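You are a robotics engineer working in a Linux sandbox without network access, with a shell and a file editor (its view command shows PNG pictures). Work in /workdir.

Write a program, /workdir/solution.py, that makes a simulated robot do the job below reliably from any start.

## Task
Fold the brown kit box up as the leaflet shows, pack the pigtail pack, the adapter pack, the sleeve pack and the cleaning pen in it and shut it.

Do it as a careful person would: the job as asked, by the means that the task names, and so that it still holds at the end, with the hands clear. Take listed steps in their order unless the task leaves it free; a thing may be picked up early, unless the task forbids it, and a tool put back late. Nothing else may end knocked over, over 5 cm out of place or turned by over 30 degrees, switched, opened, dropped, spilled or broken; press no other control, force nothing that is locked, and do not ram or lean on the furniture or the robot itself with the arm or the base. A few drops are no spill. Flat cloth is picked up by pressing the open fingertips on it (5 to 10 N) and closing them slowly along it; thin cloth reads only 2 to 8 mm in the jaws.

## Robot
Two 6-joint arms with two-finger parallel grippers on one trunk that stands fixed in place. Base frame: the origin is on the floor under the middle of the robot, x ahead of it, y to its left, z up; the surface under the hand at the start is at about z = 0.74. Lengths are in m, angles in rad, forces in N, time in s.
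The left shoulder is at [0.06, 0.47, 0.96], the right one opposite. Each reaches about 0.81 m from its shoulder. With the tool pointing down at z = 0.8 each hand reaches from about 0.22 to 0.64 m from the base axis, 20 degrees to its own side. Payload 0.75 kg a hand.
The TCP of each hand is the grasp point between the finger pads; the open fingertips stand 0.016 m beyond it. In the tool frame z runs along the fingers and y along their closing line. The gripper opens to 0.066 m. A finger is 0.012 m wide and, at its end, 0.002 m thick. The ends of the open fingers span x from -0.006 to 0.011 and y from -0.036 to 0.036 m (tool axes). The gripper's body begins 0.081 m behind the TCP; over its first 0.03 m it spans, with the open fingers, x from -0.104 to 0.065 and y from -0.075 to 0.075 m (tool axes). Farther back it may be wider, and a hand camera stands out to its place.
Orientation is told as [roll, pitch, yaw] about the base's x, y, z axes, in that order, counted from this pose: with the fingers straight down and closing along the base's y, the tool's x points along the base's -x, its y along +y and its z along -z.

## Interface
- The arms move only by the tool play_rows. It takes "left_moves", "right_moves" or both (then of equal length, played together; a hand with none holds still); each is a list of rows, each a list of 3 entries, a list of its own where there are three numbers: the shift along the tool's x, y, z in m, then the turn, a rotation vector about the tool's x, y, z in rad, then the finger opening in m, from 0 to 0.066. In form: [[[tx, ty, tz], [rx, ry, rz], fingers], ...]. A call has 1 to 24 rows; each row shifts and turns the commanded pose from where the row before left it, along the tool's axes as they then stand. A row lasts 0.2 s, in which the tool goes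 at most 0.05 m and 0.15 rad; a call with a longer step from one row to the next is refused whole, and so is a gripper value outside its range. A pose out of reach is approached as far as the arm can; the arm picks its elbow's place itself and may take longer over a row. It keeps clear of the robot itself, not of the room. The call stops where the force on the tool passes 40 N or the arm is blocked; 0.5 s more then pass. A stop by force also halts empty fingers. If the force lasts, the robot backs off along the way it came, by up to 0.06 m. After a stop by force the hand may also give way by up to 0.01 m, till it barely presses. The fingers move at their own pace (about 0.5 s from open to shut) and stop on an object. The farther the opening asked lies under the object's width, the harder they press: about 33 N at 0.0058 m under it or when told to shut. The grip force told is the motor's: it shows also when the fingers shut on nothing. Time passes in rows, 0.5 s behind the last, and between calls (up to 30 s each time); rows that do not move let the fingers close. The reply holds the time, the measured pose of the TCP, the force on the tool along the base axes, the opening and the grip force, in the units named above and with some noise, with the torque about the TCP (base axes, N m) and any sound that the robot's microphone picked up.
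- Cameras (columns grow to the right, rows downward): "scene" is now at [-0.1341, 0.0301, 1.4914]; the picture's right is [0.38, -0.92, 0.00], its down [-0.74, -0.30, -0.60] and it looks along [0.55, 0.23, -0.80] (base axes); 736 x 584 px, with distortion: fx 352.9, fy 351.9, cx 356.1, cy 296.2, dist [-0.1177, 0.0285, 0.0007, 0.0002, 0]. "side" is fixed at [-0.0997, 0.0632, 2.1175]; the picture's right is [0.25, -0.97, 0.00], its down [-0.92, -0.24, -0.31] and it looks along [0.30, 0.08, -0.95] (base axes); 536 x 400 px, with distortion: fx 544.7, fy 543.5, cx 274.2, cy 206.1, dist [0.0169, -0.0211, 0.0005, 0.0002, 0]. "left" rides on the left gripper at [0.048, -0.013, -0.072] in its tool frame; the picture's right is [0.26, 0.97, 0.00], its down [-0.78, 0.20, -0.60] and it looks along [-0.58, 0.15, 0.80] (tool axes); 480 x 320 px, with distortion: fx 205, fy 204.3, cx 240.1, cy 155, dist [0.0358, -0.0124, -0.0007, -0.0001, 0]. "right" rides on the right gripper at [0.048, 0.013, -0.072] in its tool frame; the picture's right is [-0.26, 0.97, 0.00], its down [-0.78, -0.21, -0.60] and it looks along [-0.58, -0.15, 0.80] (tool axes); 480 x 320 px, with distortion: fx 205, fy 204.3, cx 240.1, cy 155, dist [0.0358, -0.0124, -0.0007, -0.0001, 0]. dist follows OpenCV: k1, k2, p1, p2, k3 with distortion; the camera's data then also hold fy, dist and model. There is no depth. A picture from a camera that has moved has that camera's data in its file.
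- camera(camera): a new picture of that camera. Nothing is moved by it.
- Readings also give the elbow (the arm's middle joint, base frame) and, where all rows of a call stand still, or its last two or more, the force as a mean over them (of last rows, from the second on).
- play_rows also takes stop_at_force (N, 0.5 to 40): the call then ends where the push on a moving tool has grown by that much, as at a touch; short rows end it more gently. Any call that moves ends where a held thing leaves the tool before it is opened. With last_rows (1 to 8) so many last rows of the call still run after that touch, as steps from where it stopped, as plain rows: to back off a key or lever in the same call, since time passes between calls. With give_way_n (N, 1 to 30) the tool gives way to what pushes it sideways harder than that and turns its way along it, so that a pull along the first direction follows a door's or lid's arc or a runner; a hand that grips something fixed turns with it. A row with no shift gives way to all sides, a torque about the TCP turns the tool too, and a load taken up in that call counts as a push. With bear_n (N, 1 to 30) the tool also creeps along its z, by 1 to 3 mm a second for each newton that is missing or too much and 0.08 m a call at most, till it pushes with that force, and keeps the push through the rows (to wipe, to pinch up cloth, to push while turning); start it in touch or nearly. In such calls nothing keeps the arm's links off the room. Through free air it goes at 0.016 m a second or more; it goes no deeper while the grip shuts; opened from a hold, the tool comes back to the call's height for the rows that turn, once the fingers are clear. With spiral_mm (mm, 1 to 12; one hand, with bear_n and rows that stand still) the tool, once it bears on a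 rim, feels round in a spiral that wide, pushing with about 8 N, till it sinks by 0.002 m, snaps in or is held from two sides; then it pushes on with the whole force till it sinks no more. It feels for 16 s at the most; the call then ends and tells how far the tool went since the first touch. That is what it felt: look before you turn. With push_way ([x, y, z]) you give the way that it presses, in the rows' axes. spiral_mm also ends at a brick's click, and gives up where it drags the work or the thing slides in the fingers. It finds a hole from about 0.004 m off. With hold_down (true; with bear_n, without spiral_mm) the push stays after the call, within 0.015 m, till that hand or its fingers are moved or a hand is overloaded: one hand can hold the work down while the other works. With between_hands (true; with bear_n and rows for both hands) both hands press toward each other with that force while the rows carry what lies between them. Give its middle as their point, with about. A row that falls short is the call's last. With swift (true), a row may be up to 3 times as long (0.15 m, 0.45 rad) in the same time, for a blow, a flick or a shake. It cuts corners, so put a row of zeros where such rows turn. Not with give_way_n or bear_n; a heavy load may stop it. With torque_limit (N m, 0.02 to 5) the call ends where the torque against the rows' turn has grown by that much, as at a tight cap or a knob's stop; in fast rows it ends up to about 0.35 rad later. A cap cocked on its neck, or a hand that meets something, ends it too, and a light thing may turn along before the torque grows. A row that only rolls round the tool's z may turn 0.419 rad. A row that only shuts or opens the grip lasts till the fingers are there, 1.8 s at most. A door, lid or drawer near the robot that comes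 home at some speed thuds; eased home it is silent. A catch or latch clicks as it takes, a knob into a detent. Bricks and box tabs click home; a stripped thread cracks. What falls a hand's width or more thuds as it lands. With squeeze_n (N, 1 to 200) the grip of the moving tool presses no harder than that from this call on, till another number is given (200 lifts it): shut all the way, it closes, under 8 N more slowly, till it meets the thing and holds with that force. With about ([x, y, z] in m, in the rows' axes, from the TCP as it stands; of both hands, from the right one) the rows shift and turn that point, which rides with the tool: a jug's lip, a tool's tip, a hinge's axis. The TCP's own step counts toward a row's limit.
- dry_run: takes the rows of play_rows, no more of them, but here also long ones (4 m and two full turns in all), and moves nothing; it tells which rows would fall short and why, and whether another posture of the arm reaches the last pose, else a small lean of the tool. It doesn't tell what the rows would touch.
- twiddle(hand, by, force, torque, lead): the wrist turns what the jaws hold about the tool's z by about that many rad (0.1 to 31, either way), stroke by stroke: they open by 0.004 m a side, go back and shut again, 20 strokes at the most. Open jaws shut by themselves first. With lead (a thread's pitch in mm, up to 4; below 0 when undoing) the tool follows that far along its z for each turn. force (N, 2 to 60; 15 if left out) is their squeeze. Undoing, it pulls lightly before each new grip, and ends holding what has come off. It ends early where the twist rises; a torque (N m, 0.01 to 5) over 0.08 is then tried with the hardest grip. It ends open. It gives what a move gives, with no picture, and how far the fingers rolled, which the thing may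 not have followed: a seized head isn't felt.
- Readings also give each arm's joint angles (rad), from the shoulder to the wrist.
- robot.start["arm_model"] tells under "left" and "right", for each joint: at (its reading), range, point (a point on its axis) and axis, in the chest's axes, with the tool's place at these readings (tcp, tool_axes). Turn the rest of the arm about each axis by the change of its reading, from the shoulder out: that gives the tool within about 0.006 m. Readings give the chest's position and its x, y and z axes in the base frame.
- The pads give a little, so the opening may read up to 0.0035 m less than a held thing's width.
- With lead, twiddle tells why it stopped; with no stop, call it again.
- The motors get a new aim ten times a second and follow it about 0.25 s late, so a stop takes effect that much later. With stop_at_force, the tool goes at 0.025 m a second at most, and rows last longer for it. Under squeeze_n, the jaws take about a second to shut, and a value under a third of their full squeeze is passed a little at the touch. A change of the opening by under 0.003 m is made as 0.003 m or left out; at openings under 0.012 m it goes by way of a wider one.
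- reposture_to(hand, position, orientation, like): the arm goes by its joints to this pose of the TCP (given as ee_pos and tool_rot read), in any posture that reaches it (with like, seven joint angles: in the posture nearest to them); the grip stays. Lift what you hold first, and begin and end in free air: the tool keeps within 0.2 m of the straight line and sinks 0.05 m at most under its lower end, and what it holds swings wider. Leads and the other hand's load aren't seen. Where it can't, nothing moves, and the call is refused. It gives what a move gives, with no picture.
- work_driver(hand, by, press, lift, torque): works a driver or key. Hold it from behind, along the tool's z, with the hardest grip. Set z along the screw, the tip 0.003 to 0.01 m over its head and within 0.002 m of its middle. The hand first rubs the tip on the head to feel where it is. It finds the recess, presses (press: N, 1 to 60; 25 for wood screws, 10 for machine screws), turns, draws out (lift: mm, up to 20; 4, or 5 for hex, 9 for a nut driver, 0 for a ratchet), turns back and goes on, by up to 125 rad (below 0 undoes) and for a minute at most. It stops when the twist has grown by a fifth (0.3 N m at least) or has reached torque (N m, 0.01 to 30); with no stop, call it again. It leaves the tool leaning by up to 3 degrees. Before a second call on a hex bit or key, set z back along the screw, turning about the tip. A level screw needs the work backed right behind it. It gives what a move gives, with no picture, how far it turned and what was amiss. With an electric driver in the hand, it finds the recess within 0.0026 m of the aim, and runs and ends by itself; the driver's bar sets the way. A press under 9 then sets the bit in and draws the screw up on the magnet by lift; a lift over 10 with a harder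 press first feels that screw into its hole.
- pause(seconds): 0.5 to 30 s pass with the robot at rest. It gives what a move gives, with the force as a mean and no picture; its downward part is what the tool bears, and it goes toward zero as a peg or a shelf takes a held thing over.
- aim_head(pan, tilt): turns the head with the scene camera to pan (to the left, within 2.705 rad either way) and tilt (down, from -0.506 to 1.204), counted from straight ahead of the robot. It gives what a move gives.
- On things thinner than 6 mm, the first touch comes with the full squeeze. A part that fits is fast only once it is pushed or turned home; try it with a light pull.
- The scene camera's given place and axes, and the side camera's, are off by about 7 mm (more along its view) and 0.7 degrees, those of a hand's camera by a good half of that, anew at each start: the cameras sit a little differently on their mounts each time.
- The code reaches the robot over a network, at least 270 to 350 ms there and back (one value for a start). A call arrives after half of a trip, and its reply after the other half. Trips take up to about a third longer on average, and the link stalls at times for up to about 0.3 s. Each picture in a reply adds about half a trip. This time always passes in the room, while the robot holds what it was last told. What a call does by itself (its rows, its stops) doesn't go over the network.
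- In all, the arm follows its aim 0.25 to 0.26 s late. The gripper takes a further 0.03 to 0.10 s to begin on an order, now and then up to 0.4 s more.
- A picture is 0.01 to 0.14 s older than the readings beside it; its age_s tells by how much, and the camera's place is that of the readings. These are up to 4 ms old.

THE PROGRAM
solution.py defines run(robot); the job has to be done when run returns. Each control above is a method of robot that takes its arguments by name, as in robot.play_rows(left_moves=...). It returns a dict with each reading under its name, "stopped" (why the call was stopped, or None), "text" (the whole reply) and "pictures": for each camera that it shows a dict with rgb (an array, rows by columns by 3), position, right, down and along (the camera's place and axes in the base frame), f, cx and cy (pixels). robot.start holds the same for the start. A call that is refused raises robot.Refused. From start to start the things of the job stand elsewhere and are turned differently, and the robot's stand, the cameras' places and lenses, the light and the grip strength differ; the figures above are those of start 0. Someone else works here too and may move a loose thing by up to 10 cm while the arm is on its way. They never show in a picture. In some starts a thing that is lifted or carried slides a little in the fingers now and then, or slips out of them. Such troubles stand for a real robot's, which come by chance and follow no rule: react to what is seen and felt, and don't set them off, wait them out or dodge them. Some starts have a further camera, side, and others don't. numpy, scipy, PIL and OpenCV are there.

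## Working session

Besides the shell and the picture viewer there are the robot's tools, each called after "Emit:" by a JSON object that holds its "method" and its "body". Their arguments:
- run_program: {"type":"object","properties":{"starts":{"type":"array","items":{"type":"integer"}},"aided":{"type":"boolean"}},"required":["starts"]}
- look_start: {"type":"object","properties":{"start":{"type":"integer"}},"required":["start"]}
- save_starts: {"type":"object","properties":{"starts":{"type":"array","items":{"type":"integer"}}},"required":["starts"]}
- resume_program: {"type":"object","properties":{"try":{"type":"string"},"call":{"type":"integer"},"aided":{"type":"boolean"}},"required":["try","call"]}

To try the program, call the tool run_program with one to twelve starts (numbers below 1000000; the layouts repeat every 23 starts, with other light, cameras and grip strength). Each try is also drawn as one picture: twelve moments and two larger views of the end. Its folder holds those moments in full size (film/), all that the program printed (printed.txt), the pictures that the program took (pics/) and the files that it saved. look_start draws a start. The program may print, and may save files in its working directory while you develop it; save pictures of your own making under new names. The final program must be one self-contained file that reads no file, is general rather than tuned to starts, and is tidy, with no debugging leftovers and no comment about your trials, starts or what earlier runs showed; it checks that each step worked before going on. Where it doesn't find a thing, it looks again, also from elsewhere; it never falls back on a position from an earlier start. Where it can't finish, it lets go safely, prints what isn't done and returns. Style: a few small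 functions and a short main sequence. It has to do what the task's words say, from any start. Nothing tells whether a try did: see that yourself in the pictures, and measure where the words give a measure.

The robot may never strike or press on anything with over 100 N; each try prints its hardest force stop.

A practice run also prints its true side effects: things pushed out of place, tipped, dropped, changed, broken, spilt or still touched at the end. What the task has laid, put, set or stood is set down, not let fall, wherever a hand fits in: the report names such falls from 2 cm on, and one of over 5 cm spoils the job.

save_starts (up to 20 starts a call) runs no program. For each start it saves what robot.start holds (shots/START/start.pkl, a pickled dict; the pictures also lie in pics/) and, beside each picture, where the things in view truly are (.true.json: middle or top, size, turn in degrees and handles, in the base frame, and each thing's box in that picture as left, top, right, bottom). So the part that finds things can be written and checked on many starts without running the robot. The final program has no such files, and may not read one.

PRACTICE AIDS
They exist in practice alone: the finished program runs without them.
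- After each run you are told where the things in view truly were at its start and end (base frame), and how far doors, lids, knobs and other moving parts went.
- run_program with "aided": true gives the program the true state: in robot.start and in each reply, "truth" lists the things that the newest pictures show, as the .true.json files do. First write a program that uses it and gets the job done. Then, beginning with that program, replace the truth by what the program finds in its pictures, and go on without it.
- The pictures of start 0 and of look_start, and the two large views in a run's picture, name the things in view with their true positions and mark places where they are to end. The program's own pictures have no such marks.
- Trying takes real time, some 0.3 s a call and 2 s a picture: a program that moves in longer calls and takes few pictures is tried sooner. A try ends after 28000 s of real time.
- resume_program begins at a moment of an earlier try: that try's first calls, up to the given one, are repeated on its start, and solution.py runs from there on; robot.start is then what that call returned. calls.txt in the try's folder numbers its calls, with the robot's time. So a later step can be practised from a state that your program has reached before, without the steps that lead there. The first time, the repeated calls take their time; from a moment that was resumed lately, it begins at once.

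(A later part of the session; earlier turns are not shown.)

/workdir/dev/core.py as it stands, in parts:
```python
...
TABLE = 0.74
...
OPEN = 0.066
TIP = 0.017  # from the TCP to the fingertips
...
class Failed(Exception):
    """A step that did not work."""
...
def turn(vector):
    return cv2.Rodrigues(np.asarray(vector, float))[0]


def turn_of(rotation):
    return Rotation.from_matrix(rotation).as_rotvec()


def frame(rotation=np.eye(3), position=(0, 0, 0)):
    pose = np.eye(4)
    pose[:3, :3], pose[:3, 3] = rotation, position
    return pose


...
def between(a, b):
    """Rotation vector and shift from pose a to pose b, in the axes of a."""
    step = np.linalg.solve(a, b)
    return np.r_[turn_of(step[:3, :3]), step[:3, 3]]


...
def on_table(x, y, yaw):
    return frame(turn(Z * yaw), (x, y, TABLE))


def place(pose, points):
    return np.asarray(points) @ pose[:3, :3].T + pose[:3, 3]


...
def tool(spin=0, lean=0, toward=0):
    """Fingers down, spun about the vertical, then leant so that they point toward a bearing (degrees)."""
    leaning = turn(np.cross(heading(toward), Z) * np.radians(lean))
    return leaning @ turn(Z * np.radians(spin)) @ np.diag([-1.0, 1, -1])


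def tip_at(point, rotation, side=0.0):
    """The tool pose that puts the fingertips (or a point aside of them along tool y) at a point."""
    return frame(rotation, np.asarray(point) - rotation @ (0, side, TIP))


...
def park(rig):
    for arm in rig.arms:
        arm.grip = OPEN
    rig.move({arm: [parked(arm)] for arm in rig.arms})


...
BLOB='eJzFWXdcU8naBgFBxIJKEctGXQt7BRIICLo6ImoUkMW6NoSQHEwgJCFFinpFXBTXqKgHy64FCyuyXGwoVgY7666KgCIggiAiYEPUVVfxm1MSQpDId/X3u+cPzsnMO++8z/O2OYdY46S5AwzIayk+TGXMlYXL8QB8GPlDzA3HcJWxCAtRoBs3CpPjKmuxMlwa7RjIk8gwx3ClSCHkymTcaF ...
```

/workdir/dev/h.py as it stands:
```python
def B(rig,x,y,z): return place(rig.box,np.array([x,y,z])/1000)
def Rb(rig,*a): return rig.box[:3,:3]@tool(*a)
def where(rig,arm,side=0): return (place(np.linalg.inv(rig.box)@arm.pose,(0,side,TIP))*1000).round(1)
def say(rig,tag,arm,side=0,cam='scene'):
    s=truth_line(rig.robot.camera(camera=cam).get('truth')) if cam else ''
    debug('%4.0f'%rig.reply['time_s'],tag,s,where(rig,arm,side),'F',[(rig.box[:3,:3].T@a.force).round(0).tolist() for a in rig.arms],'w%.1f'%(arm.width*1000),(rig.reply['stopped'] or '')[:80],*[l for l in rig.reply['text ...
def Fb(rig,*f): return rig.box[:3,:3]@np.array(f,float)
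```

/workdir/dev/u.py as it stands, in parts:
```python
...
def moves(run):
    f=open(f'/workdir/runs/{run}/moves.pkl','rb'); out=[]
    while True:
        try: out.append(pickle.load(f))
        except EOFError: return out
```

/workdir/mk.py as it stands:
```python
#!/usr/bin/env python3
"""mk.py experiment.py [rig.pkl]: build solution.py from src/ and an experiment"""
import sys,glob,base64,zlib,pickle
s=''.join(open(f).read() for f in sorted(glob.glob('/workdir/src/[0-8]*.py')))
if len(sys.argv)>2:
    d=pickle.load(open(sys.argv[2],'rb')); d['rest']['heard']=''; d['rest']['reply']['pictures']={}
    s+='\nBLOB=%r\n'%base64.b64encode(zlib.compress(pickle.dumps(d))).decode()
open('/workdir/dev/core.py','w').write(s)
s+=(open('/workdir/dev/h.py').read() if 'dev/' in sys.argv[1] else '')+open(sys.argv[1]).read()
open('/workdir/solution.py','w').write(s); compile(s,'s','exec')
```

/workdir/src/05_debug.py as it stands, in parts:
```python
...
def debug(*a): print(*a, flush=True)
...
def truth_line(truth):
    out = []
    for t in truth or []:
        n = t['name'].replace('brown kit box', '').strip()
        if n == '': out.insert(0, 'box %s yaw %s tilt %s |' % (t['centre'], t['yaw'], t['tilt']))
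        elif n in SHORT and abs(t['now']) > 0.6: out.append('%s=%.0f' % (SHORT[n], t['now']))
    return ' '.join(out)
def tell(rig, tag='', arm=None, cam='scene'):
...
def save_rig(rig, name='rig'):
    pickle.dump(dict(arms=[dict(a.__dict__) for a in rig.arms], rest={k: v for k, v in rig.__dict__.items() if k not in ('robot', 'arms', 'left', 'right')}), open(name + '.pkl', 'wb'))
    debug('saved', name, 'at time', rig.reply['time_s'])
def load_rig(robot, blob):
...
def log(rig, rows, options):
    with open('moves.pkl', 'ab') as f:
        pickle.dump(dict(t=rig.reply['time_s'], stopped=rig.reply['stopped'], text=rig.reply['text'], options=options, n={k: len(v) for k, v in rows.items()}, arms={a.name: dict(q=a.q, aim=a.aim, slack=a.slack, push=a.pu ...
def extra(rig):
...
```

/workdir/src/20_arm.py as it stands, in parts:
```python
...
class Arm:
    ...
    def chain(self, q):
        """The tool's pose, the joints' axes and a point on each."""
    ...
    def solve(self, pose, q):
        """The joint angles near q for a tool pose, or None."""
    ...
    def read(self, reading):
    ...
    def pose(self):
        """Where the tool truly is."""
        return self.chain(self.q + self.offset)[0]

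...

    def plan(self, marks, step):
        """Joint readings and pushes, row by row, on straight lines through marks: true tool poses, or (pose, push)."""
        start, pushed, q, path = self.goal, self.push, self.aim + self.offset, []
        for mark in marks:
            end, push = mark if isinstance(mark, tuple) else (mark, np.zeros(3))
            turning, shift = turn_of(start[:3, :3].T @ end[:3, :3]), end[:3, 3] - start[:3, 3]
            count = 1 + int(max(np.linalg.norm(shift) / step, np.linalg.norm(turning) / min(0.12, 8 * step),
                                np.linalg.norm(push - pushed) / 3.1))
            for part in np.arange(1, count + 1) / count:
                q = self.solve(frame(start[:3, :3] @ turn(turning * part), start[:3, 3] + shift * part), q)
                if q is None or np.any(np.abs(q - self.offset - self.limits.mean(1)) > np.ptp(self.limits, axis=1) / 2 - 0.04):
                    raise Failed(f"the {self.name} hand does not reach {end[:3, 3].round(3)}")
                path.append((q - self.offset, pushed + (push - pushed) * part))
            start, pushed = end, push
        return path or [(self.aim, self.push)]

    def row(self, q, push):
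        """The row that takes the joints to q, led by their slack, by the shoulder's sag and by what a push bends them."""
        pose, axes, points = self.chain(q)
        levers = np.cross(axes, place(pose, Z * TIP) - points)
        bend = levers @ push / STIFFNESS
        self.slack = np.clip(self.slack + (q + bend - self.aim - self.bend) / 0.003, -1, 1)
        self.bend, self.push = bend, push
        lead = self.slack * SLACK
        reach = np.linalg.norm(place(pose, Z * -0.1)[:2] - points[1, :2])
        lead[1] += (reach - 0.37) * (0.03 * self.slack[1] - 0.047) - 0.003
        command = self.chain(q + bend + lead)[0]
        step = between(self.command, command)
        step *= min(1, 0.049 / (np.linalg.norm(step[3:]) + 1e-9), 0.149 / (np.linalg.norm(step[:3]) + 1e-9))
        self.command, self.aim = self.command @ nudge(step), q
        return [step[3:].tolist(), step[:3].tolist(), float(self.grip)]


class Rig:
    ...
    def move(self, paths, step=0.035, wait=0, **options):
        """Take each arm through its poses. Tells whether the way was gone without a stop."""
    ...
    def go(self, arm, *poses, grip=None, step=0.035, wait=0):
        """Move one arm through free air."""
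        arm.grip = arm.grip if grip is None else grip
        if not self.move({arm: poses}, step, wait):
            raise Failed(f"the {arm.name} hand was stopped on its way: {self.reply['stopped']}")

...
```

View /workdir/start0/pics/000_scene.png

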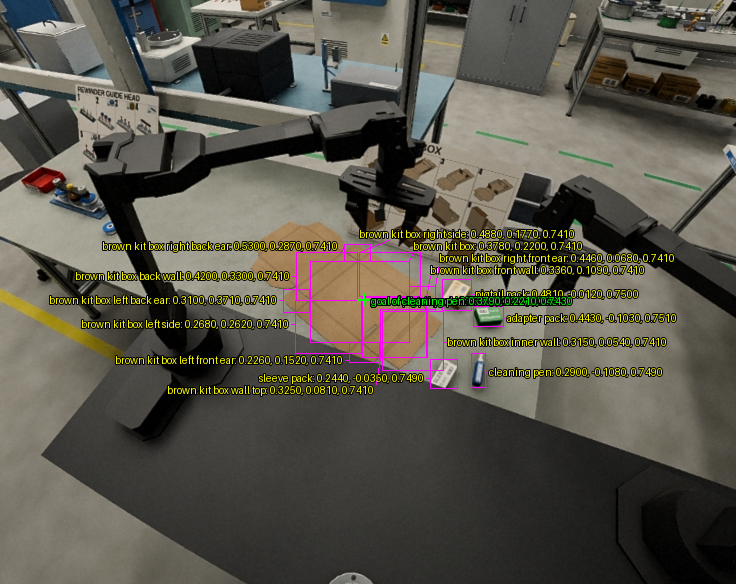

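View /workdir/runs/007_start7/pics/003_scene.png

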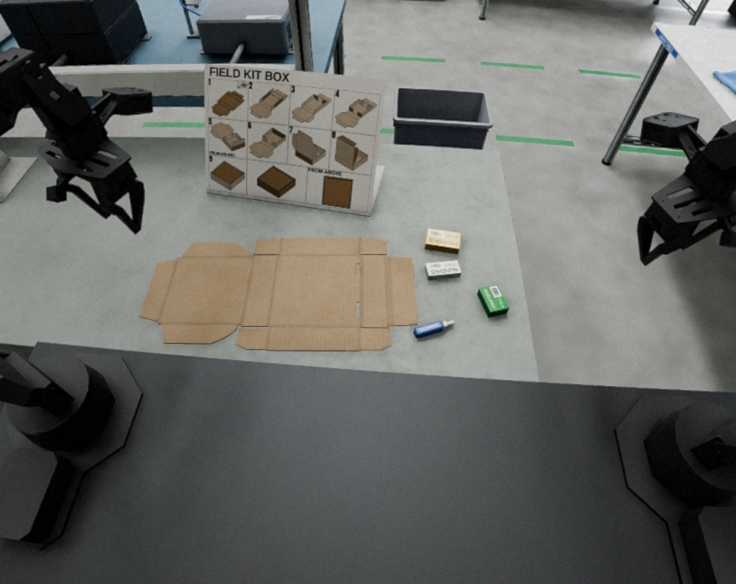

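```bash
cd /workdir && ls runs/003_start13/pics runs/004_start7/pics runs/019_start7/film runs/019_start7/pics; cat runs/019_start7/printed.txt | cut -c1-250; cat shots/7/pics/000_scene.true.json | head -c 5000
```

```text
runs/003_start13/pics:
000_left.json
000_left.png
000_right.json
000_right.png
000_scene.json
000_scene.png
000_side.json
000_side.png
002_left.json
002_left.png
004_left.json
004_left.png
007_left.json
007_left.png
009_left.json
009_left.png
012_left.json
012_left.png
014_left.json
014_left.png
016_left.json
016_left.png
019_left.json
019_left.png
021_left.json
021_left.png
023_scene.json
023_scene.png
024_side.json
024_side.png

runs/004_start7/pics:
000_left.json
000_left.png
000_right.json
000_right.png
000_scene.json
000_scene.png
000_side.json
000_side.png
002_scene.json
002_scene.png
003_side.json
003_side.png
005_left.json
005_left.png
008_left.json
008_left.png
010_left.json
010_left.png
013_left.json
013_left.png
015_left.json
015_left.png
018_left.json
018_left.png
020_left.json
020_left.png
023_left.json
023_left.png
027_left.json
027_left.png
029_left.json
029_left.png
032_left.json
032_left.png
034_left.json
034_left.png
037_left.json
037_left.png
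039_left.json
039_left.png
041_left.json
041_left.png
044_left.json
044_left.png
046_left.json
046_left.png
050_right.json
050_right.png
053_right.json
053_right.png
055_right.json
055_right.png
058_right.json
058_right.png
060_right.json
060_right.png
062_right.json
062_right.png
065_right.json
065_right.png
068_right.json
068_right.png
070_right.json
070_right.png
073_right.json
073_right.png
075_right.json
075_right.png
078_right.json
078_right.png
080_right.json
080_right.png
082_right.json
082_right.png

runs/019_start7/film:
00_49s.png
01_49s.png
02_54s.png
03_54s.png
04_59s.png
05_59s.png
06_64s.png
07_64s.png
08_71s.png
09_71s.png
10_72s.png
11_72s.png
-90 0 0 [0.237, 0.235, 0.231, 0.222]
-90 8 0 [0.266, 0.247, 0.243, 0.232]
-90 20 0 [0.287, 0.281, 0.258, 0.248]
-90 -10 0 [0.226, 0.224, 0.221, 0.216]
90 0 0 [0.236, 0.236, 0.232, 0.223]
0 0 0 [0.231, 0.204, 0.193, 0.19]
0 20 0 [0.271, 0.268, 0.222, 0.203]
-45 0 0 [0.237, 0.237, 0.227, 0.218]
-90 25 -90 [0.254, 0.237, 0.236, 0.228]
-90 -25 -90 [0.254, 0.237, 0.235, 0.227]
0 25 -90 [0.235, 0.204, 0.204, 0.201]
-90 0 (3, 'uld meet the other arm', 0.107)
90 0 (3, 'uld meet the other arm', 0.036)
0 0 (3, 'uld meet the other arm', 0.039)
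0 25 (3, 'uld meet the other arm', 0.016)
-90 25 (3, 'uld meet the other arm', 0.051)
{"time_s": 0.0, "things": [{"name": "brown kit box", "centre": [0.398, 0.134, 0.741], "size": [0.183, 0.183, 0.003], "yaw": 4.0, "tilt": 0, "foot_top_z": [0.74, 0.743], "box": [193, 314, 291, 408]}, {"name": "pigtail pack", "centre": [0.546, -0.128, 0.75], "size": [0.075, 0.048, 0.02], "yaw": 83.0, "tilt": 0, "foot_top_z": [0.74, 0.76], "box": [336, 273, 371, 295]}, {"name": "brown kit box inside", "top": [0.398, 0.136, 0.743], "size": [0.156, 0.146], "yaw": 4.0}, {"name": "adapter pack", "centre": [0.391, -0.226, 0.751], "size": [0.06, 0.042, 0.022], "yaw": 18.0, "tilt": 0, "foot_top_z": [0.74, 0.762], "box": [396, 315, 429, 349]}, {"name": "sleeve pack", "centre": [0.463, -0.126, 0.749], "size": [0.07, 0.034, 0.018], "yaw": 102.0, "tilt": 0, "foot_top_z": [0.74, 0.758], "box": [341, 299, 377, 325]}, {"name": "cleaning pen", "centre": [0.318, -0.105, 0.749], "size": [0.082, 0.018, 0.018], "yaw": -67.0, "tilt": 0, "foot_top_z": [0.74, 0.758], "box": [343, 359, 380, 385]}, {"name": "brown kit box left side", "centre": [0.28, 0.125, 0.741], "moves": "turns", "axis": [-0.08, 1.0, 0.0], "pivot": [0.306, 0.127, 0.741], "now": 0.0, "shut_open": [90.0, 0.0], "box": [196, 384, 294, 434]}, {"name": "brown kit box inner wall", "centre": [0.411, -0.043, 0.741], "handles": [[0.413, -0.061, 0.741]], "moves": "turns", "axis": [-1.0, -0.08, 0.0], "pivot": [0.409, -0.017, 0.741], "now": -0.0, "shut_open": [90.0, 0.0], "box": [305, 306, 346, 378]}, {"name": "brown kit box left back ear", "centre": [0.271, 0.242, 0.741], "handles": [[0.28, 0.266, 0.741]], "moves": "turns", "axis": [1.0, 0.08, 0.0], "pivot": [0.272, 0.213, 0.741], "now": 0.0, "shut_open": [90.0, 0.0], "box": [165, 406, 198, 437]}, {"name":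 "brown kit box back wall", "centre": [0.389, 0.252, 0.741], "moves": "turns", "axis": [1.0, 0.08, 0.0], "pivot": [0.391, 0.226, 0.741], "now": -0.0, "shut_open": [90.0, 0.0], "box": [165, 331, 196, 413]}, {"name": "brown kit box left front ear", "centre": [0.289, 0.008, 0.741], "handles": [[0.301, -0.014, 0.741]], "moves": "turns", "axis": [-1.0, -0.08, 0.0], "pivot": [0.286, 0.037, 0.741], "now": -0.0, "shut_open": [90.0, 0.0], "box": [289, 380, 323, 410]}, {"name": "brown kit box wall top", "centre": [0.409, -0.013, 0.741], "moves": "turns", "axis": [-1.0, -0.08, 0.0], "pivot": [0.409, -0.01, 0.741], "now": -0.0, "shut_open": [90.0, 0.0], "box": [302, 309, 321, 378]}, {"name": "brown kit box front wall", "centre": [0.407, 0.016, 0.741], "moves": "turns", "axis": [-1.0, -0.08, 0.0], "pivot": [0.405, 0.043, 0.741], "now": -0.0, "shut_open": [90.0, 0.0], "box": [277, 308, 319, 386]}, {"name": "brown kit box right side", "centre": [0.515, 0.143, 0.741], "moves": "turns", "axis": [0.08, -1.0, 0.0], "pivot": [0.489, 0.141, 0.741], "now": 0.0, "shut_open": [90.0, 0.0], "box": [193, 296, 276, 331]}, {"name": "brown kit box right back ear", "centre": [0.506, 0.261, 0.741], "handles": [[0.5, 0.283, 0.741]], "moves": "turns", "axis": [1.0, 0.08, 0.0], "pivot": [0.509, 0.231, 0.741], "now": 0.0, "shut_open": [90.0, 0.0], "box": [166, 313, 194, 336]}, {"name": "brown kit box left lid wing", "centre": [0.272, 0.36, 0.741], "handles": [[0.255, 0.371, 0.741]], "moves": "turns", "axis": [-0.08, 1.0, 0.0], "pivot": [0.293, 0.358, 0.741], "now": 0.0, "shut_open": [90.0, 0.0], "box": [79, 408, 165, 453]}]}ls: cannot access 'runs/019_start7/pics': No such file or directory
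```

```bash
cd /workdir && cat dev/lay.py && python3 dev/lay.py && ls -la dev/*.png
```

```text
from u import *
from core import *
ims=[]
for s in range(23):
    S=start(s); T=truth(s)
    cell=0.003; xs=np.arange(0.80,0.02,-cell); ys=np.arange(0.75,-0.5,-cell)
    G=np.stack([*np.meshgrid(xs,ys,indexing='ij'),np.full((len(xs),len(ys)),.74)],-1)
    p=S['pictures'].get('side',S['pictures']['scene'])
    uv=proj(p,G).astype(np.float32); im=cv2.remap(p['rgb'][...,::-1].copy(),uv[...,0],uv[...,1],1)
    px=lambda P:np.c_[(ys[0]-P[:,1])/cell,(xs[0]-P[:,0])/cell].round().astype(np.int32)
    b=T['brown kit box']; box=on_table(*b['centre'][:2],np.radians(b['yaw']))
    cv2.polylines(im,[px(place(box,np.c_[OUTLINE,0*OUTLINE[:,0]]))],True,(0,0,255),1)
    for n in ('pigtail pack','adapter pack','sleeve pack','cleaning pen'):
        if n in T:
            t=T[n]; c=np.array([[1,1,0],[1,-1,0],[-1,-1,0],[-1,1,0]])*np.array(t['size'])/2
            cv2.polylines(im,[px(place(on_table(*t['centre'][:2],np.radians(t['yaw'])),c))],True,(255,0,255),1)
    for y in (0,): cv2.polylines(im,[px(np.array([[0,y],[.8,y]]))],False,(0,255,255),1)
    for x in (.16,.55): cv2.polylines(im,[px(np.array([[x,-.5],[x,.75]]))],False,(0,255,255),1)
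    cv2.putText(im,'%d %.2f %.2f %d'%(s,*b['centre'][:2],b['yaw']),(3,16),0,.55,(0,255,0),2); ims.append(im)
cv2.imwrite('a.png',grid(ims,4))
-rw-r--r-- 1 agent agent 3461631 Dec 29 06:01 dev/a.png
-rw-r--r-- 1 agent agent 3290317 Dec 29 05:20 dev/b.png
-rw-r--r-- 1 agent agent 3587900 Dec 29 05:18 dev/ov0.png
-rw-r--r-- 1 agent agent 3279195 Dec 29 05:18 dev/ov1.png
```

```bash
cd /workdir && ls -la a.png && mv a.png dev/layouts.png
```

```text
-rw-r--r-- 1 agent agent 3461631 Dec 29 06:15 a.png
```

View /workdir/dev/layouts.png

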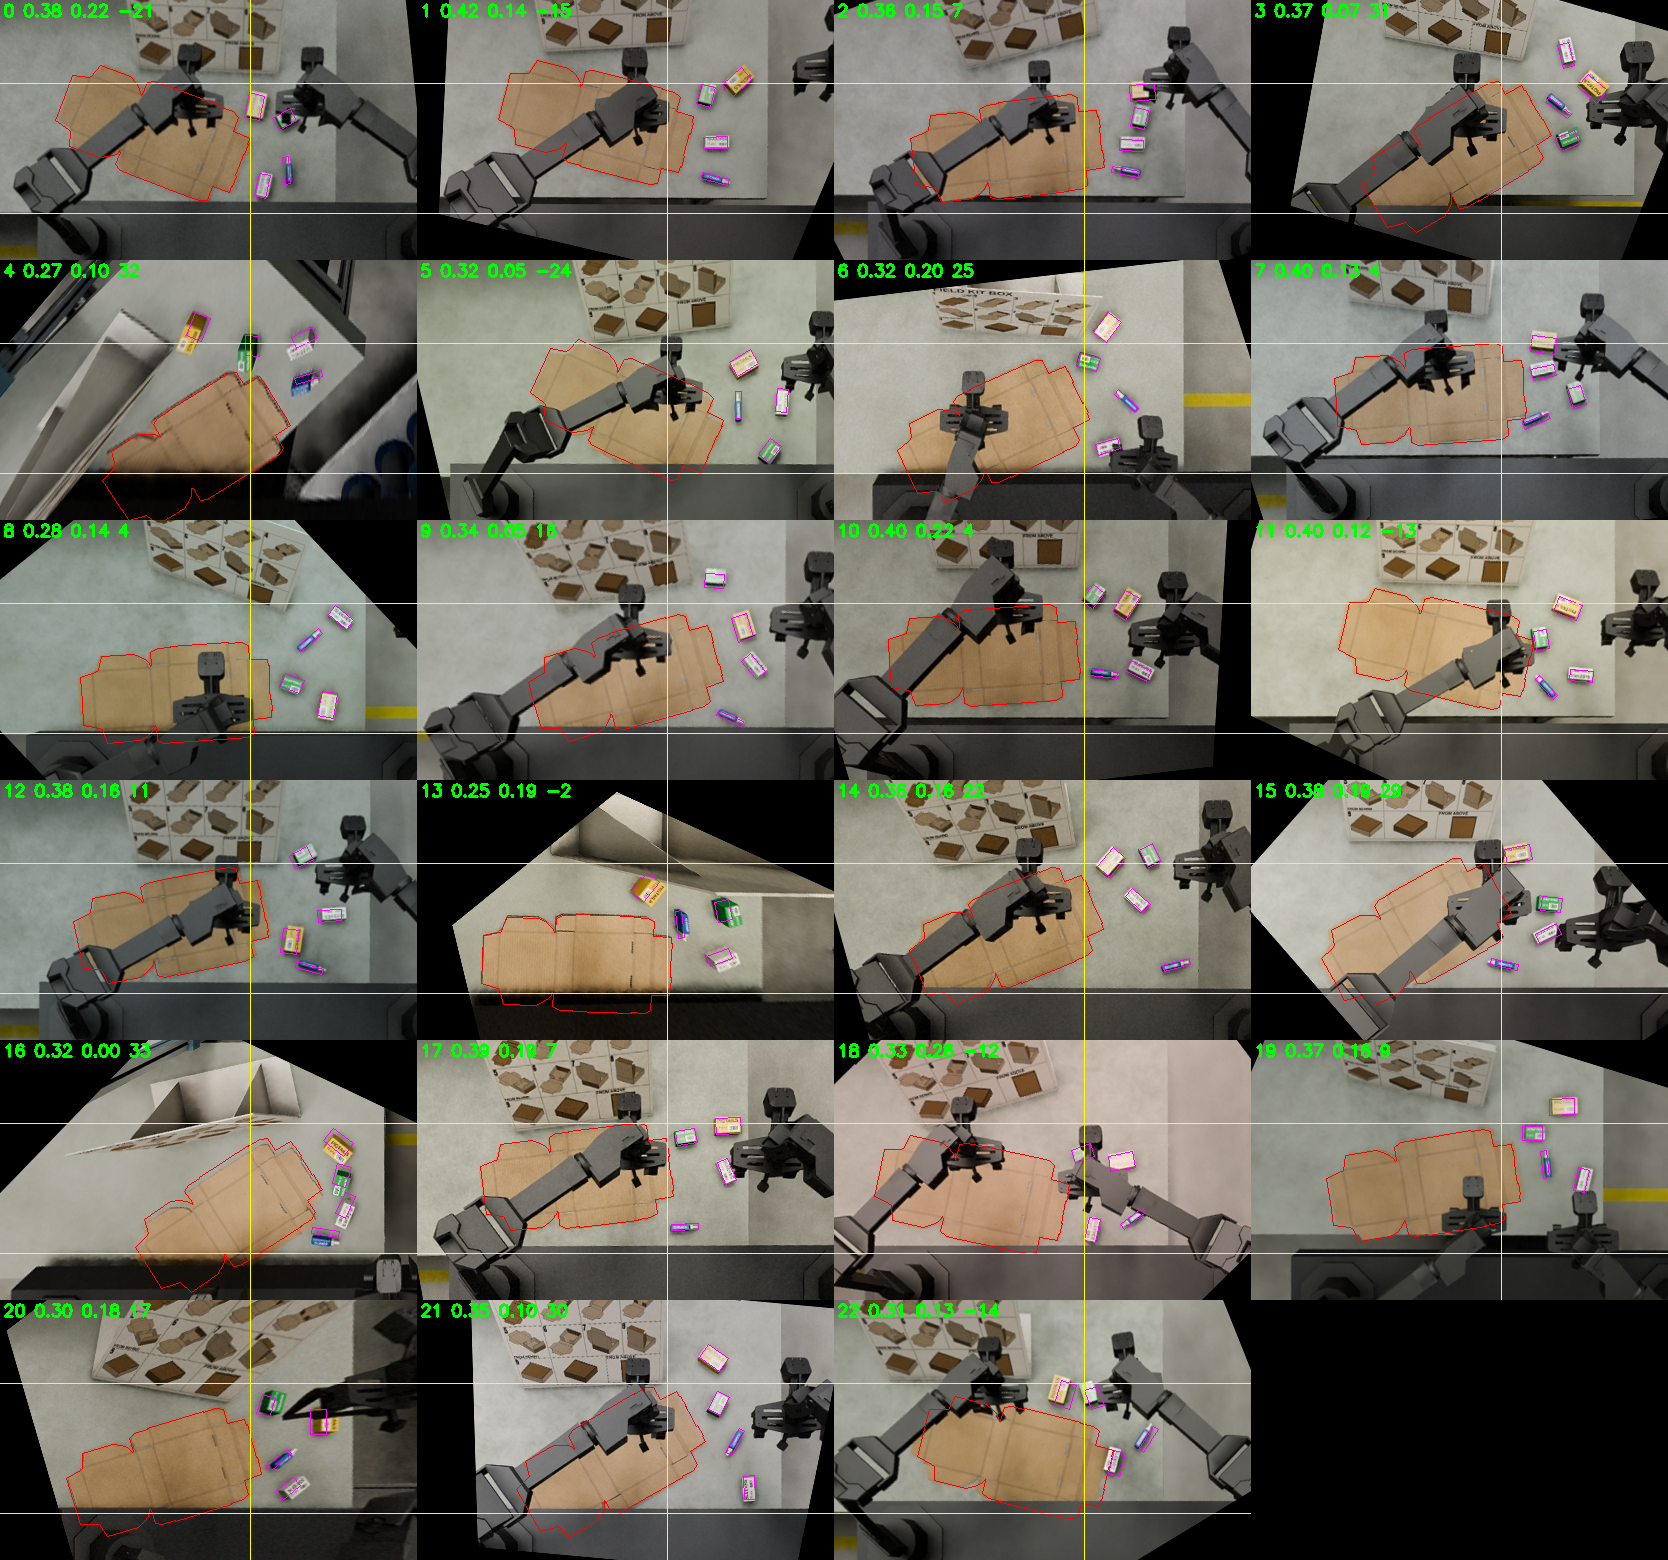

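```bash
cd /workdir && python3 - <<'E'
import re
s=open('src/20_arm.py').read()
old=s[s.index("    def plan(self, marks, step):"):s.index("    def row(self, q, push):")]
new='''    def within_limits(self, q):
        return q is not None and np.all(np.abs(q - self.offset - self.limits.mean(1)) < np.ptp(self.limits, axis=1) / 2 - 0.04)

    def posture(self, pose):
        """The true joint angles for a tool pose with the wrist unflipped, or None."""
        for spin in (0, 2, -2):
            q = self.solve(pose, np.r_[self.rest[:3], 0, 1.2, spin])
            if q is not None:
                q[5] = (q[5] + np.pi) % (2 * np.pi) - np.pi
                if self.within_limits(q) and q[4] > 0:
                    return q
        return None

    def plan(self, marks, step):
        """Joint readings and pushes, row by row, on straight lines through marks: true tool poses, or (pose, push)."""
        start, pushed, q, path = self.goal, self.push, self.aim + self.offset, []
        for mark in marks:
            end, push = mark if isinstance(mark, tuple) else (mark, np.zeros(3))
            turning, shift = turn_of(start[:3, :3].T @ end[:3, :3]), end[:3, 3] - start[:3, 3]
            if np.linalg.norm(turning) > 1.5 and self.posture(end) is not None:
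                path += self.swing(q, self.posture(end))
                start, q = end, path[-1][0] + self.offset
                continue
            count = 1 + int(max(np.linalg.norm(shift) / step, np.linalg.norm(turning) / min(0.12, 16 * step),
                                np.linalg.norm(push - pushed) / 3.1))
            for part in np.arange(1, count + 1) / count:
                q = self.solve(frame(start[:3, :3] @ turn(turning * part), start[:3, 3] + shift * part), q)
                if not self.within_limits(q):
                    raise Failed(f"the {self.name} hand does not reach {end[:3, 3].round(3)}")
                path.append((q - self.offset, pushed + (push - pushed) * part))
            start, pushed = end, push
        return path or [(self.aim, self.push)]

    def swing(self, q, end):
        """Rows for a wide turn in free air: it goes by the joints, so that the wrist turns the right way round."""
        for count in range(8, 80, 2):
            path = np.linspace(q, end, count + 1)
            steps = np.array([between(self.chain(a)[0], self.chain(b)[0]) for a, b in zip(path, path[1:])])
            if np.linalg.norm(steps.reshape(-1, 2, 3) / [[0.135], [0.04]], axis=2).max() < 1:
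                break
        return [(q - self.offset, np.zeros(3)) for q in path[1:]]

'''
s=s.replace(old,new)
open('src/20_arm.py','w').write(s)
E
cat > src/60_fold.py <<'E'


# ---------------------------------------------------------------- moves about the box (lengths in mm, angles in degrees)

def cos(degrees):
    return np.cos(np.radians(degrees))


def sin(degrees):
    return np.sin(np.radians(degrees))


def spot(base, point, rotation, side=0.0):
    """The tool pose with the fingertips, or a point aside of them, at a point of a frame."""
    return base @ tip_at(np.divide(point, 1000), rotation, side / 1000)


def pushing(pose, base, force):
    return pose, base[:3, :3] @ force


def raised(pose, height):
    """The pose straight above, with the fingertips at least so high over the table."""
    return frame(pose[:3, :3], pose[:3, 3] + Z * max(0, TABLE + height / 1000 - place(pose, Z * TIP)[2]))


def hop(rig, arm, pose, grip, height=100):
    """Go up, over and down to a pose."""
    rig.go(arm, raised(arm.goal, height))
    rig.go(arm, raised(pose, height), grip=grip)
    rig.go(arm, pose, step=0.02)


def work(rig, arm, marks, step, **options):
    if not rig.move({arm: marks}, step / 1000, **options):
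        raise Failed(f"the {arm.name} hand was stopped: {rig.reply['stopped']}")


def hold(rig, arm, x, y, force=18, lean=35):
    """Press the card on the table with shut fingertips."""
    away = np.linalg.solve(rig.box[:3, :3], place(rig.box, (x / 1000, y / 1000, 0)) - arm.points[1])
    bearing = np.degrees(np.arctan2(away[1], away[0]))
    rotation = tool(bearing, lean, bearing)
    hop(rig, arm, spot(rig.box, (x, y, 14), rotation), 0)
    touch = spot(rig.box, (x, y, 3), rotation)
    work(rig, arm, [touch, pushing(touch, rig.box, -force * Z)], 4)


def let_go(rig, arm):
    work(rig, arm, [arm.goal, raised(arm.goal, 15)], 6)


def fold_up(rig, arm, hinge_point, bearing, width, angle, spin, stiffness=180):
    """Fold a flat panel up and over: one finger lifts its edge by friction, gets under it and pushes it round."""
    base = rig.box @ frame(turn(Z * np.radians(bearing)), np.r_[hinge_point, 0] / 1000)
    rotation = tool(spin - bearing, 8, 180)
    side = 33 * np.sign(rotation[0, 1])

    def mark(x, z, push=(0, 0, 0)):
        return pushing(spot(base, (x, 0, z), rotation, side), base, push)

    def under(a):
        if a < 90:
            return mark(width * cos(a) + 1.5 * sin(a) - 1.4, max(1.5 + width * sin(a) - 10, 0), (-3.5, 0, 0))
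        radius, force = width - 10, stiffness * np.radians(0.4 * a + 8) / (width - 10)
        return mark(radius * cos(a) + 1.5 * sin(a), 1.5 + radius * sin(a) - 1.5 * cos(a), (-force * sin(a), 0, force * cos(a)))

    hop(rig, arm, mark(width + 8, 8)[0], OPEN)
    work(rig, arm, [mark(width + 8, 0, (0, 0, -2)), mark(width - 0.5, 0, (-1, 0, -2)), mark(width - 1, 0, (-6, 0, -1))]
         + [mark((width - 1) * cos(a), width * sin(a), (-6, 0, 0)) for a in (5, 10, 17, 24, 30)], 3.5)
    tell(rig, 'lifted', arm, arm.name)
    work(rig, arm, [mark(width + 4, width * sin(25)), mark(width + 6, 0, (0, 0, -1)), mark(width - 2, 0, (-2, 0, -1))], 5)
    work(rig, arm, [under(a) for a in np.linspace(12, angle, angle // 8)], 7, wait=2)
    tell(rig, 'folded', arm, arm.name)
    work(rig, arm, [under(a)[0] for a in np.linspace(angle, 0.5 * angle, 6)] + [mark(width * cos(0.5 * angle) + 12, width - 12)], 12)


def fold_ear(rig, arm, sx, sy, upright=72):
    """Sweep an ear round with one finger, then pinch it to its side so that it stays in."""
    up, inward = np.array([sx * cos(upright), 0, sin(upright)]), np.array([-sx * sin(upright), 0, cos(upright)])
    foot = np.array([sx * 91.5, sy * 88.2, 1.5]) + 36 * up

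    def behind(a, gap):
        way, back = cos(a) * sy * Y + sin(a) * inward, sin(a) * sy * Y - cos(a) * inward
        return spot(rig.box, foot + 35 * way + gap * back, tool(sx * sy * a * 2 / 3), sy * 33)

    hop(rig, arm, behind(0, 22), OPEN)
    work(rig, arm, [behind(a, np.interp(a, (0, 90, 135), (10, 7, 4))) for a in range(0, 136, 15)], 8)
    tell(rig, 'swept', arm, arm.name)
    pinch = spot(rig.box, (sx * 95, sy * 55, 35), tool(sx * sy * 90))
    arm.grip = 0.007
    work(rig, arm, [pinch], 4, wait=4)
    tell(rig, 'pinched', arm, arm.name)
    rig.go(arm, raised(pinch, 45), grip=0.045, step=0.003)
E
cat > dev/e12.py <<'E'
def run(robot):
    rig=load_rig(robot,BLOB); L,R=rig.arms
    hold(rig,R,0,-65)
    fold_up(rig,L,(91.5,20),0,53.2,132,90)
    fold_up(rig,L,(-91.5,20),180,53.2,132,90)
    rig.go(L,raised(L.goal,100)); tell(rig,'sides')
    save_rig(rig,'sides')
    let_go(rig,R); hold(rig,R,40,-175,12)
    fold_ear(rig,L,-1,-1)
    rig.go(L,raised(L.goal,100)); tell(rig,'ear')
    let_go(rig,R); hold(rig,R,-40,-175,12)
    fold_ear(rig,L,1,-1)
    rig.go(L,raised(L.goal,100)); tell(rig,'ear')
    let_go(rig,R); hold(rig,R,0,-50,12)
    fold_ear(rig,L,-1,1)
    fold_ear(rig,L,1,1)
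    rig.go(L,raised(L.goal,100)); let_go(rig,R); rig.go(R,raised(R.goal,100)); park(rig); tell(rig,'ears')
    save_rig(rig,'ears')
E
./mk.py dev/e12.py dev/rig7.pkl
```

```text
(no output)
```

Emit:
{"method": "resume_program", "body": {"try": "007_start7", "call": 29, "aided": true}}

```text
start 7: the program crashed; ended at 151 s after 47 calls; force stops 0; side effects: kit box inner is still touched; picture: runs/021_start7/film.png
truly, at the start (base frame, m): brown kit box middle [0.398, 0.134, 0.741], turned 4.0 degrees; pigtail pack middle [0.546, -0.128, 0.75], turned 83.0 degrees; brown kit box inside top [0.398, 0.136, 0.743], turned 4.0 degrees; adapter pack middle [0.391, -0.226, 0.751], turned 18.0 degrees; sleeve pack middle [0.463, -0.126, 0.749], turned 102.0 degrees; cleaning pen middle [0.318, -0.105, 0.749], turned -67.0 degrees; brown kit box left side middle [0.28, 0.125, 0.741], turned to 0.0 degrees (shut 90.0, open 0.0); brown kit box inner wall middle [0.411, -0.043, 0.741], turned to -0.0 degrees (shut 90.0, open 0.0); brown kit box left back ear middle [0.271, 0.242, 0.741], turned to 0.0 degrees (shut 90.0, open 0.0); brown kit box back wall middle [0.389, 0.252, 0.741], turned to -0.0 degrees (shut 90.0, open 0.0); brown kit box left front ear middle [0.289, 0.008, 0.741], turned to -0.0 degrees (shut 90.0, open 0.0); brown kit box wall top middle [0.409, -0.013, 0.741], turned to -0.0 degrees (shut 90.0, open 0.0); brown kit box front wall middle [0.407, 0.016, 0.741], turned to -0.0 degrees (shut 90.0, open 0.0); brown kit box right side middle [0.515, 0.143, 0.741], turned to 0.0 degrees (shut 90.0, open 0.0); brown kit box right back ear middle [0.506, 0.261, 0.741], turned to 0.0 degrees (shut 90.0, open 0.0); brown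 kit box left lid wing middle [0.272, 0.36, 0.741], turned to 0.0 degrees (shut 90.0, open 0.0)
truly, at the end (base frame, m): brown kit box middle [0.4, 0.131, 0.742], turned 4.0 degrees; pigtail pack middle [0.546, -0.128, 0.75], turned 83.0 degrees; brown kit box inside top [0.4, 0.133, 0.743], turned 4.0 degrees; adapter pack middle [0.391, -0.226, 0.751], turned 18.0 degrees; sleeve pack middle [0.463, -0.126, 0.749], turned 102.0 degrees; cleaning pen middle [0.318, -0.105, 0.749], turned -67.0 degrees; brown kit box inner wall middle [0.411, -0.046, 0.741], turned to 0.1 degrees (shut 90.0, open 0.0); brown kit box wall top middle [0.409, -0.016, 0.741], turned to -0.0 degrees (shut 90.0, open 0.0); brown kit box front wall middle [0.407, 0.013, 0.741], turned to -0.0 degrees (shut 90.0, open 0.0); brown kit box left front ear middle [0.289, 0.007, 0.742], turned to 0.0 degrees (shut 90.0, open 0.0); brown kit box left side middle [0.282, 0.124, 0.742], turned to 0.0 degrees (shut 90.0, open 0.0); brown kit box right front ear middle [0.525, 0.021, 0.742], turned to 0.0 degrees (shut 90.0, open 0.0); brown kit box left back ear middle [0.275, 0.242, 0.742], turned to 0.0 degrees (shut 90.0, open 0.0); brown kit box back wall middle [0.392, 0.249, 0.742], turned to -0.0 degrees (shut 90.0, open 0.0); brown kit box right side middle [0.518, 0.139, 0.742], turned to 0.0 degrees (shut 90.0, open 0.0); brown kit box right back ear middle [0.51, 0.256, 0.742], turned to 0.0 degrees (shut 90.0, open 0.0)
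truly, parts that move: brown kit box left side turns from 90 (shut) to 0 (open) degrees: 0 at the start, 0 to 0 on the way, 0 at the end; brown kit box inner wall turns from 90 (shut) to 0 (open) degrees: -0 at the start, -0 to 0.1 on the way, 0.1 at the end; brown kit box left back ear turns from 90 (shut) to 0 (open) degrees: 0 at the start, 0 to 0 on the way, 0 at the end; brown kit box back wall turns from 90 (shut) to 0 (open) degrees: -0 at the start, -0 to -0 on the way, -0 at the end; brown kit box left front ear turns from 90 (shut) to 0 (open) degrees: -0 at the start, -0 to -0 on the way, 0 at the end; brown kit box wall top turns from 90 (shut) to 0 (open) degrees: -0 at the start, -0.1 to -0 on the way, -0 at the end; brown kit box front wall turns from 90 (shut) to 0 (open) degrees: -0 at the start, -0 to -0 on the way, -0 at the end; brown kit box right side turns from 90 (shut) to 0 (open) degrees: 0 at the start, 0 to 0.1 on the way, 0 at the end
   74 lifted box [0.392, 0.133, 0.741] yaw 6.0 tilt 0 |  tip [76.6  2.  28.7] goal [104.   20.   31.2] F [ 10. -11.  -5.] w 66.0 
   84 folded box [0.391, 0.133, 0.741] yaw 7.0 tilt 0 |  tip [14.9 14.  35.4] goal [31.  20.  39.2] F [ 8. -8. -4.] w 66.0 
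   97 lifted box [0.4, 0.131, 0.741] yaw 3.0 tilt 0 |  tip [-84.   27.   33.6] goal [-104.    20.    31.2] F [ 0. -0. -5.] w 66.0 
  108 folded box [0.4, 0.131, 0.741] yaw 3.0 tilt 0 |  tip [-21.1  27.5  38.5] goal [-31.   20.   39.2] F [-3.  5.  2.] w 66.0 
  112 sides box [0.4, 0.131, 0.741] yaw 3.0 tilt 0 | 
saved sides at time 112.3
  133 swept box [0.4, 0.131, 0.742] yaw 3.0 tilt 0 |  tip [-109.5  -65.8   43.9] goal [-109.4  -66.3   44.3] F [  4. -10.  -4.] w 66.0 
  137 pinched box [0.4, 0.131, 0.742] yaw 3.0 tilt 0 |  tip [-94.5 -53.7  34.4] goal [-95. -55.  35.] F [ 0. -0.  2.] w 6.8 
  140 ear box [0.4, 0.131, 0.742] yaw 3.0 tilt 0 | 
Traceback (most recent call last):
  File "solution.py", line 673, in run
    fold_ear(rig,L,1,-1)
    ~~~~~~~~^^^^^^^^^^^^
  File "solution.py", line 645, in fold_ear
    hop(rig, arm, behind(0, 22), OPEN)
    ~~~^^^^^^^^^^^^^^^^^^^^^^^^^^^^^^^
  File "solution.py", line 588, in hop
    rig.go(arm, raised(pose, height), grip=grip)
    ~~~~~~^^^^^^^^^^^^^^^^^^^^^^^^^^^^^^^^^^^^^^
  File "solution.py", line 289, in go
    if not self.move({arm: poses}, step, wait):
           ~~~~~~~~~^^^^^^^^^^^^^^^^^^^^^^^^^^
  File "solution.py", line 273, in move
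    plans = {arm: arm.plan(marks, step) for arm, marks in paths.items()}
                  ~~~~~~~~^^^^^^^^^^^^^
  File "solution.py", line 223, in plan
    raise Failed(f"the {self.name} hand does not reach {end[:3, 3].round(3)}")
<run_path>.Failed: the left hand does not reach [0.534 0.054 0.857]
```

```bash
cd /workdir && cat > dev/mv.py <<'E'
import sys,pickle
from u import *
import core
from core import *
run=sys.argv[1]; a,b=(int(v) for v in sys.argv[2:4])
import glob
box=pickle.load(open(sorted(glob.glob(f'/workdir/runs/{run}/*.pkl'))[0],'rb')) if 0 else None
M=moves(run)
for i,m in list(enumerate(M))[a:b]:
    inv=np.linalg.inv(m.get('box',on_table(.398,.134,np.radians(4.3))))
    print(i,'%.1f'%m['t'],m['n'],*['%s %s F%s p%s'%(k[0],(place(inv@v['pose'],(0,0,TIP))*1000).round(1),(inv[:3,:3]@v['force']).round(0),(inv[:3,:3]@v['push']).round(0)) for k,v in m['arms'].items()],(m['stopped'] or '')[:60])
E
sed -i "s/pickle.dump(dict(t=rig.reply\['time_s'\],/pickle.dump(dict(box=rig.box, t=rig.reply['time_s'],/" src/05_debug.py
cd dev && python3 mv.py 021_start7 0 16
```

```text
0 54.2 {'right_moves': 1} l [-127.4  227.2  329.6] F[ 0. -1. -0.] p[0. 0. 0.] r [-163.9 -484.5  324.4] F[-4. -0. -5.] p[0. 0. 0.] 
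1 58.1 {'right_moves': 15} l [-127.4  227.3  329.7] F[ 1. -1.  0.] p[0. 0. 0.] r [  7.7 -64.2 100.6] F[-7. -7.  2.] p[0. 0. 0.] 
2 60.0 {'right_moves': 5} l [-127.4  227.3  329.8] F[ 1. -1.  0.] p[0. 0. 0.] r [  6.3 -65.5  13.8] F[-4. -6.  3.] p[0. 0. 0.] 
3 62.6 {'right_moves': 9} l [-127.4  227.4  329.9] F[ 1. -2.  0.] p[0. 0. 0.] r [  7.3 -65.9   7.4] F[ 7.  9. 22.] p[  0.   0. -18.] 
4 63.6 {'left_moves': 1} l [-126.8  227.3  328.1] F[-2.  1. -3.] p[0. 0. 0.] r [  7.2 -66.    7.4] F[ 8. 11. 23.] p[  0.   0. -18.] 
5 67.8 {'left_moves': 16} l [125.3  18.1 101.3] F[-8.  7.  1.] p[0. 0. 0.] r [  7.1 -66.2   7.4] F[ 7. 10. 23.] p[  0.   0. -18.] 
6 69.6 {'left_moves': 5} l [125.3  18.3  13.6] F[0. 1. 2.] p[0. 0. 0.] r [  7.1 -66.3   7.4] F[ 8.  9. 23.] p[  0.   0. -18.] 
7 74.0 {'left_moves': 18} l [82.3  1.9 28.7] F[ 10. -11.  -5.] p[-6. -0.  0.] r [  4.4 -66.3   7.3] F[ 2.  3. 26.] p[  0.   0. -18.] 
8 77.3 {'left_moves': 10} l [113.9  18.    6.2] F[15. -8. -2.] p[-2. -0. -1.] r [  4.4 -66.3   7.2] F[ 1.  3. 28.] p[  0.   0. -18.] 
9 82.9 {'left_moves': 24} l [25.3 12.7 39.2] F[ 8. -8. -3.] p[-3. -0. -2.] r [  3.9 -66.1   7.2] F[ 2.  3. 27.] p[  0.   0. -18.] 
10 84.3 {'left_moves': 3} l [20.5 13.4 35.4] F[ 8. -8. -4.] p[-3. -0. -3.] r [  3.9 -66.1   7.2] F[ 1.  2. 28.] p[  0.   0. -18.] 
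11 87.7 {'left_moves': 10} l [97.  19.3 46.4] F[-9.  8.  2.] p[0. 0. 0.] r [  3.9 -66.1   7.2] F[ 2.  3. 27.] p[  0.   0. -18.] 
12 88.9 {'left_moves': 2} l [ 98.6  18.2 100.6] F[ 2. -1. -5.] p[0. 0. 0.] r [  3.9 -66.1   7.2] F[ 2.  2. 28.] p[  0.   0. -18.] 
13 91.1 {'left_moves': 7} l [-115.    18.8  101.7] F[ 3. -7. -3.] p[0. 0. 0.] r [  3.9 -66.2   7.2] F[ 2.  2. 28.] p[  0.   0. -18.] 
14 92.9 {'left_moves': 5} l [-114.    19.9   13.6] F[ 1. -1.  3.] p[0. 0. 0.] r [  3.9 -66.2   7.2] F[ 1.  3. 28.] p[  0.   0. -18.] 
15 97.4 {'left_moves': 18} l [-78.5  25.6  33.6] F[ 0. -0. -5.] p[6. 0. 0.] r [  7.3 -69.7   7.2] F[-0. -0. 29.] p[  0.   0. -18.] 
```

View /workdir/runs/021_start7/film.png

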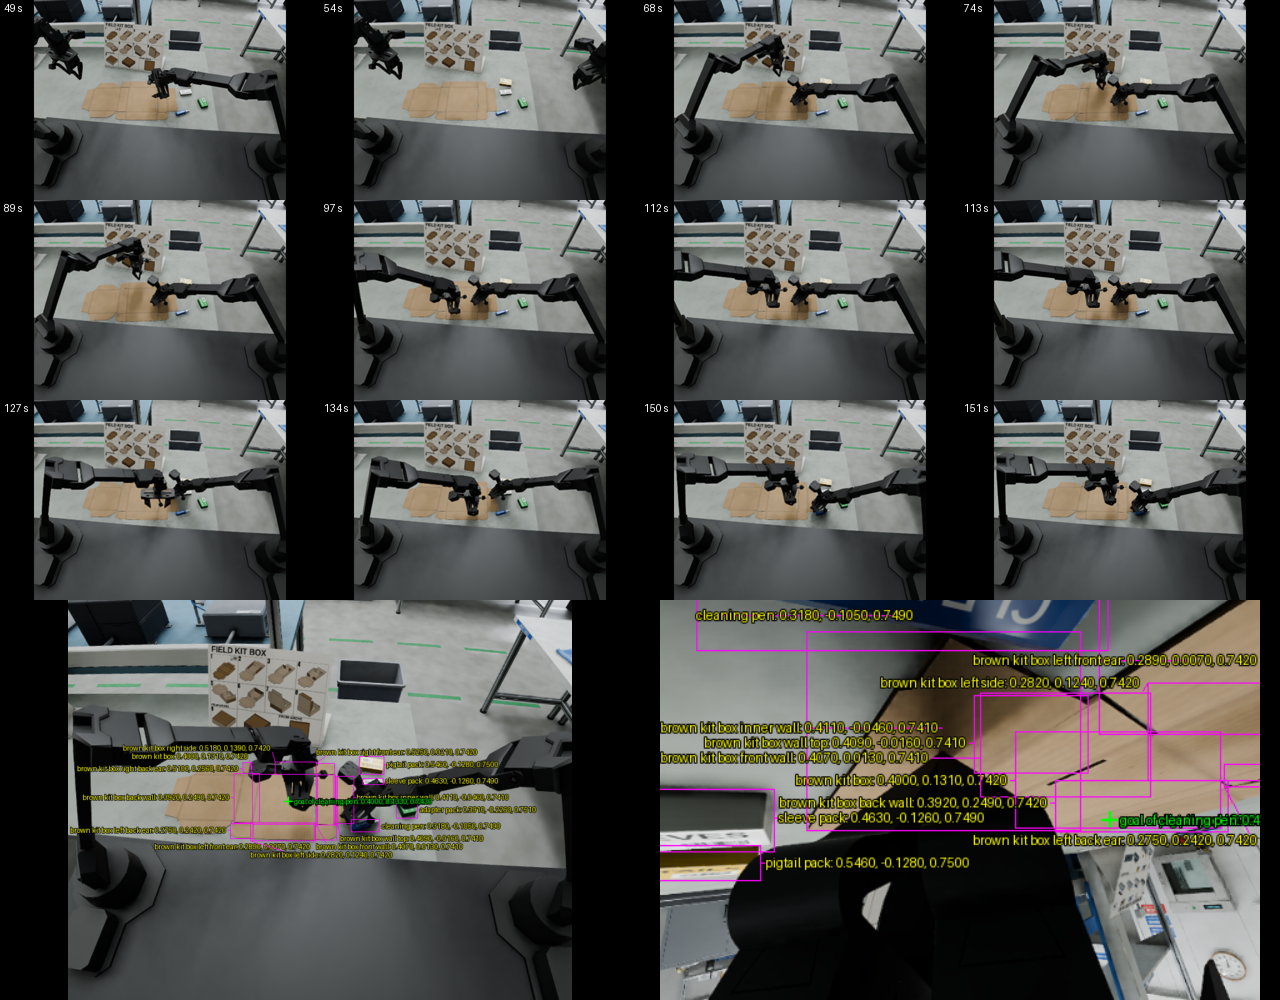

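```bash
cd /workdir && cat > dev/e13.py <<'E'
def run(robot):
    rig=load_rig(robot,BLOB); L,R=rig.arms
    hold(rig,R,0,-50,25)
    width=53.2
    for bearing,spin in ((0,90),(0,-90),(180,90)):
      for down,force in ((2,4),(4,4)):
        base = rig.box @ frame(turn(Z * np.radians(bearing)), np.r_[91.5*cos(bearing),0, 0] / 1000)
        rotation = tool(spin - bearing, 8, 180)
        side = 33 * np.sign(rotation[0, 1])
        def mark(x, z, push=(0, 0, 0)):
            return pushing(spot(base, (x, 0, z), rotation, side), base, push)
        def w(): return (place(np.linalg.inv(base)@L.pose,(0,side/1000,TIP))*1000).round(1)
        hop(rig,L,mark(width+10,8)[0],OPEN,40); a=w()
        work(rig,L,[mark(width+10,0,(0,0,-down))],3); b=w()
        work(rig,L,[mark(width-.5,0,(-1,0,-down)),mark(width-1,0,(-force,0,-down))],3); c=w()
        work(rig,L,[mark(width-1,0,(-force,0,0))],3); d=w()
        work(rig,L,[mark((width - 1) * cos(a), width * sin(a), (-force, 0, 0)) for a in (5,10)],3)
        debug(bearing,spin,down,force,a,b,c,d,w(),truth_line(robot.camera(camera='left').get('truth')))
        work(rig,L,[mark(width+10,15)],6)
E
./mk.py dev/e13.py dev/rig7.pkl
```

```text
(no output)
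```

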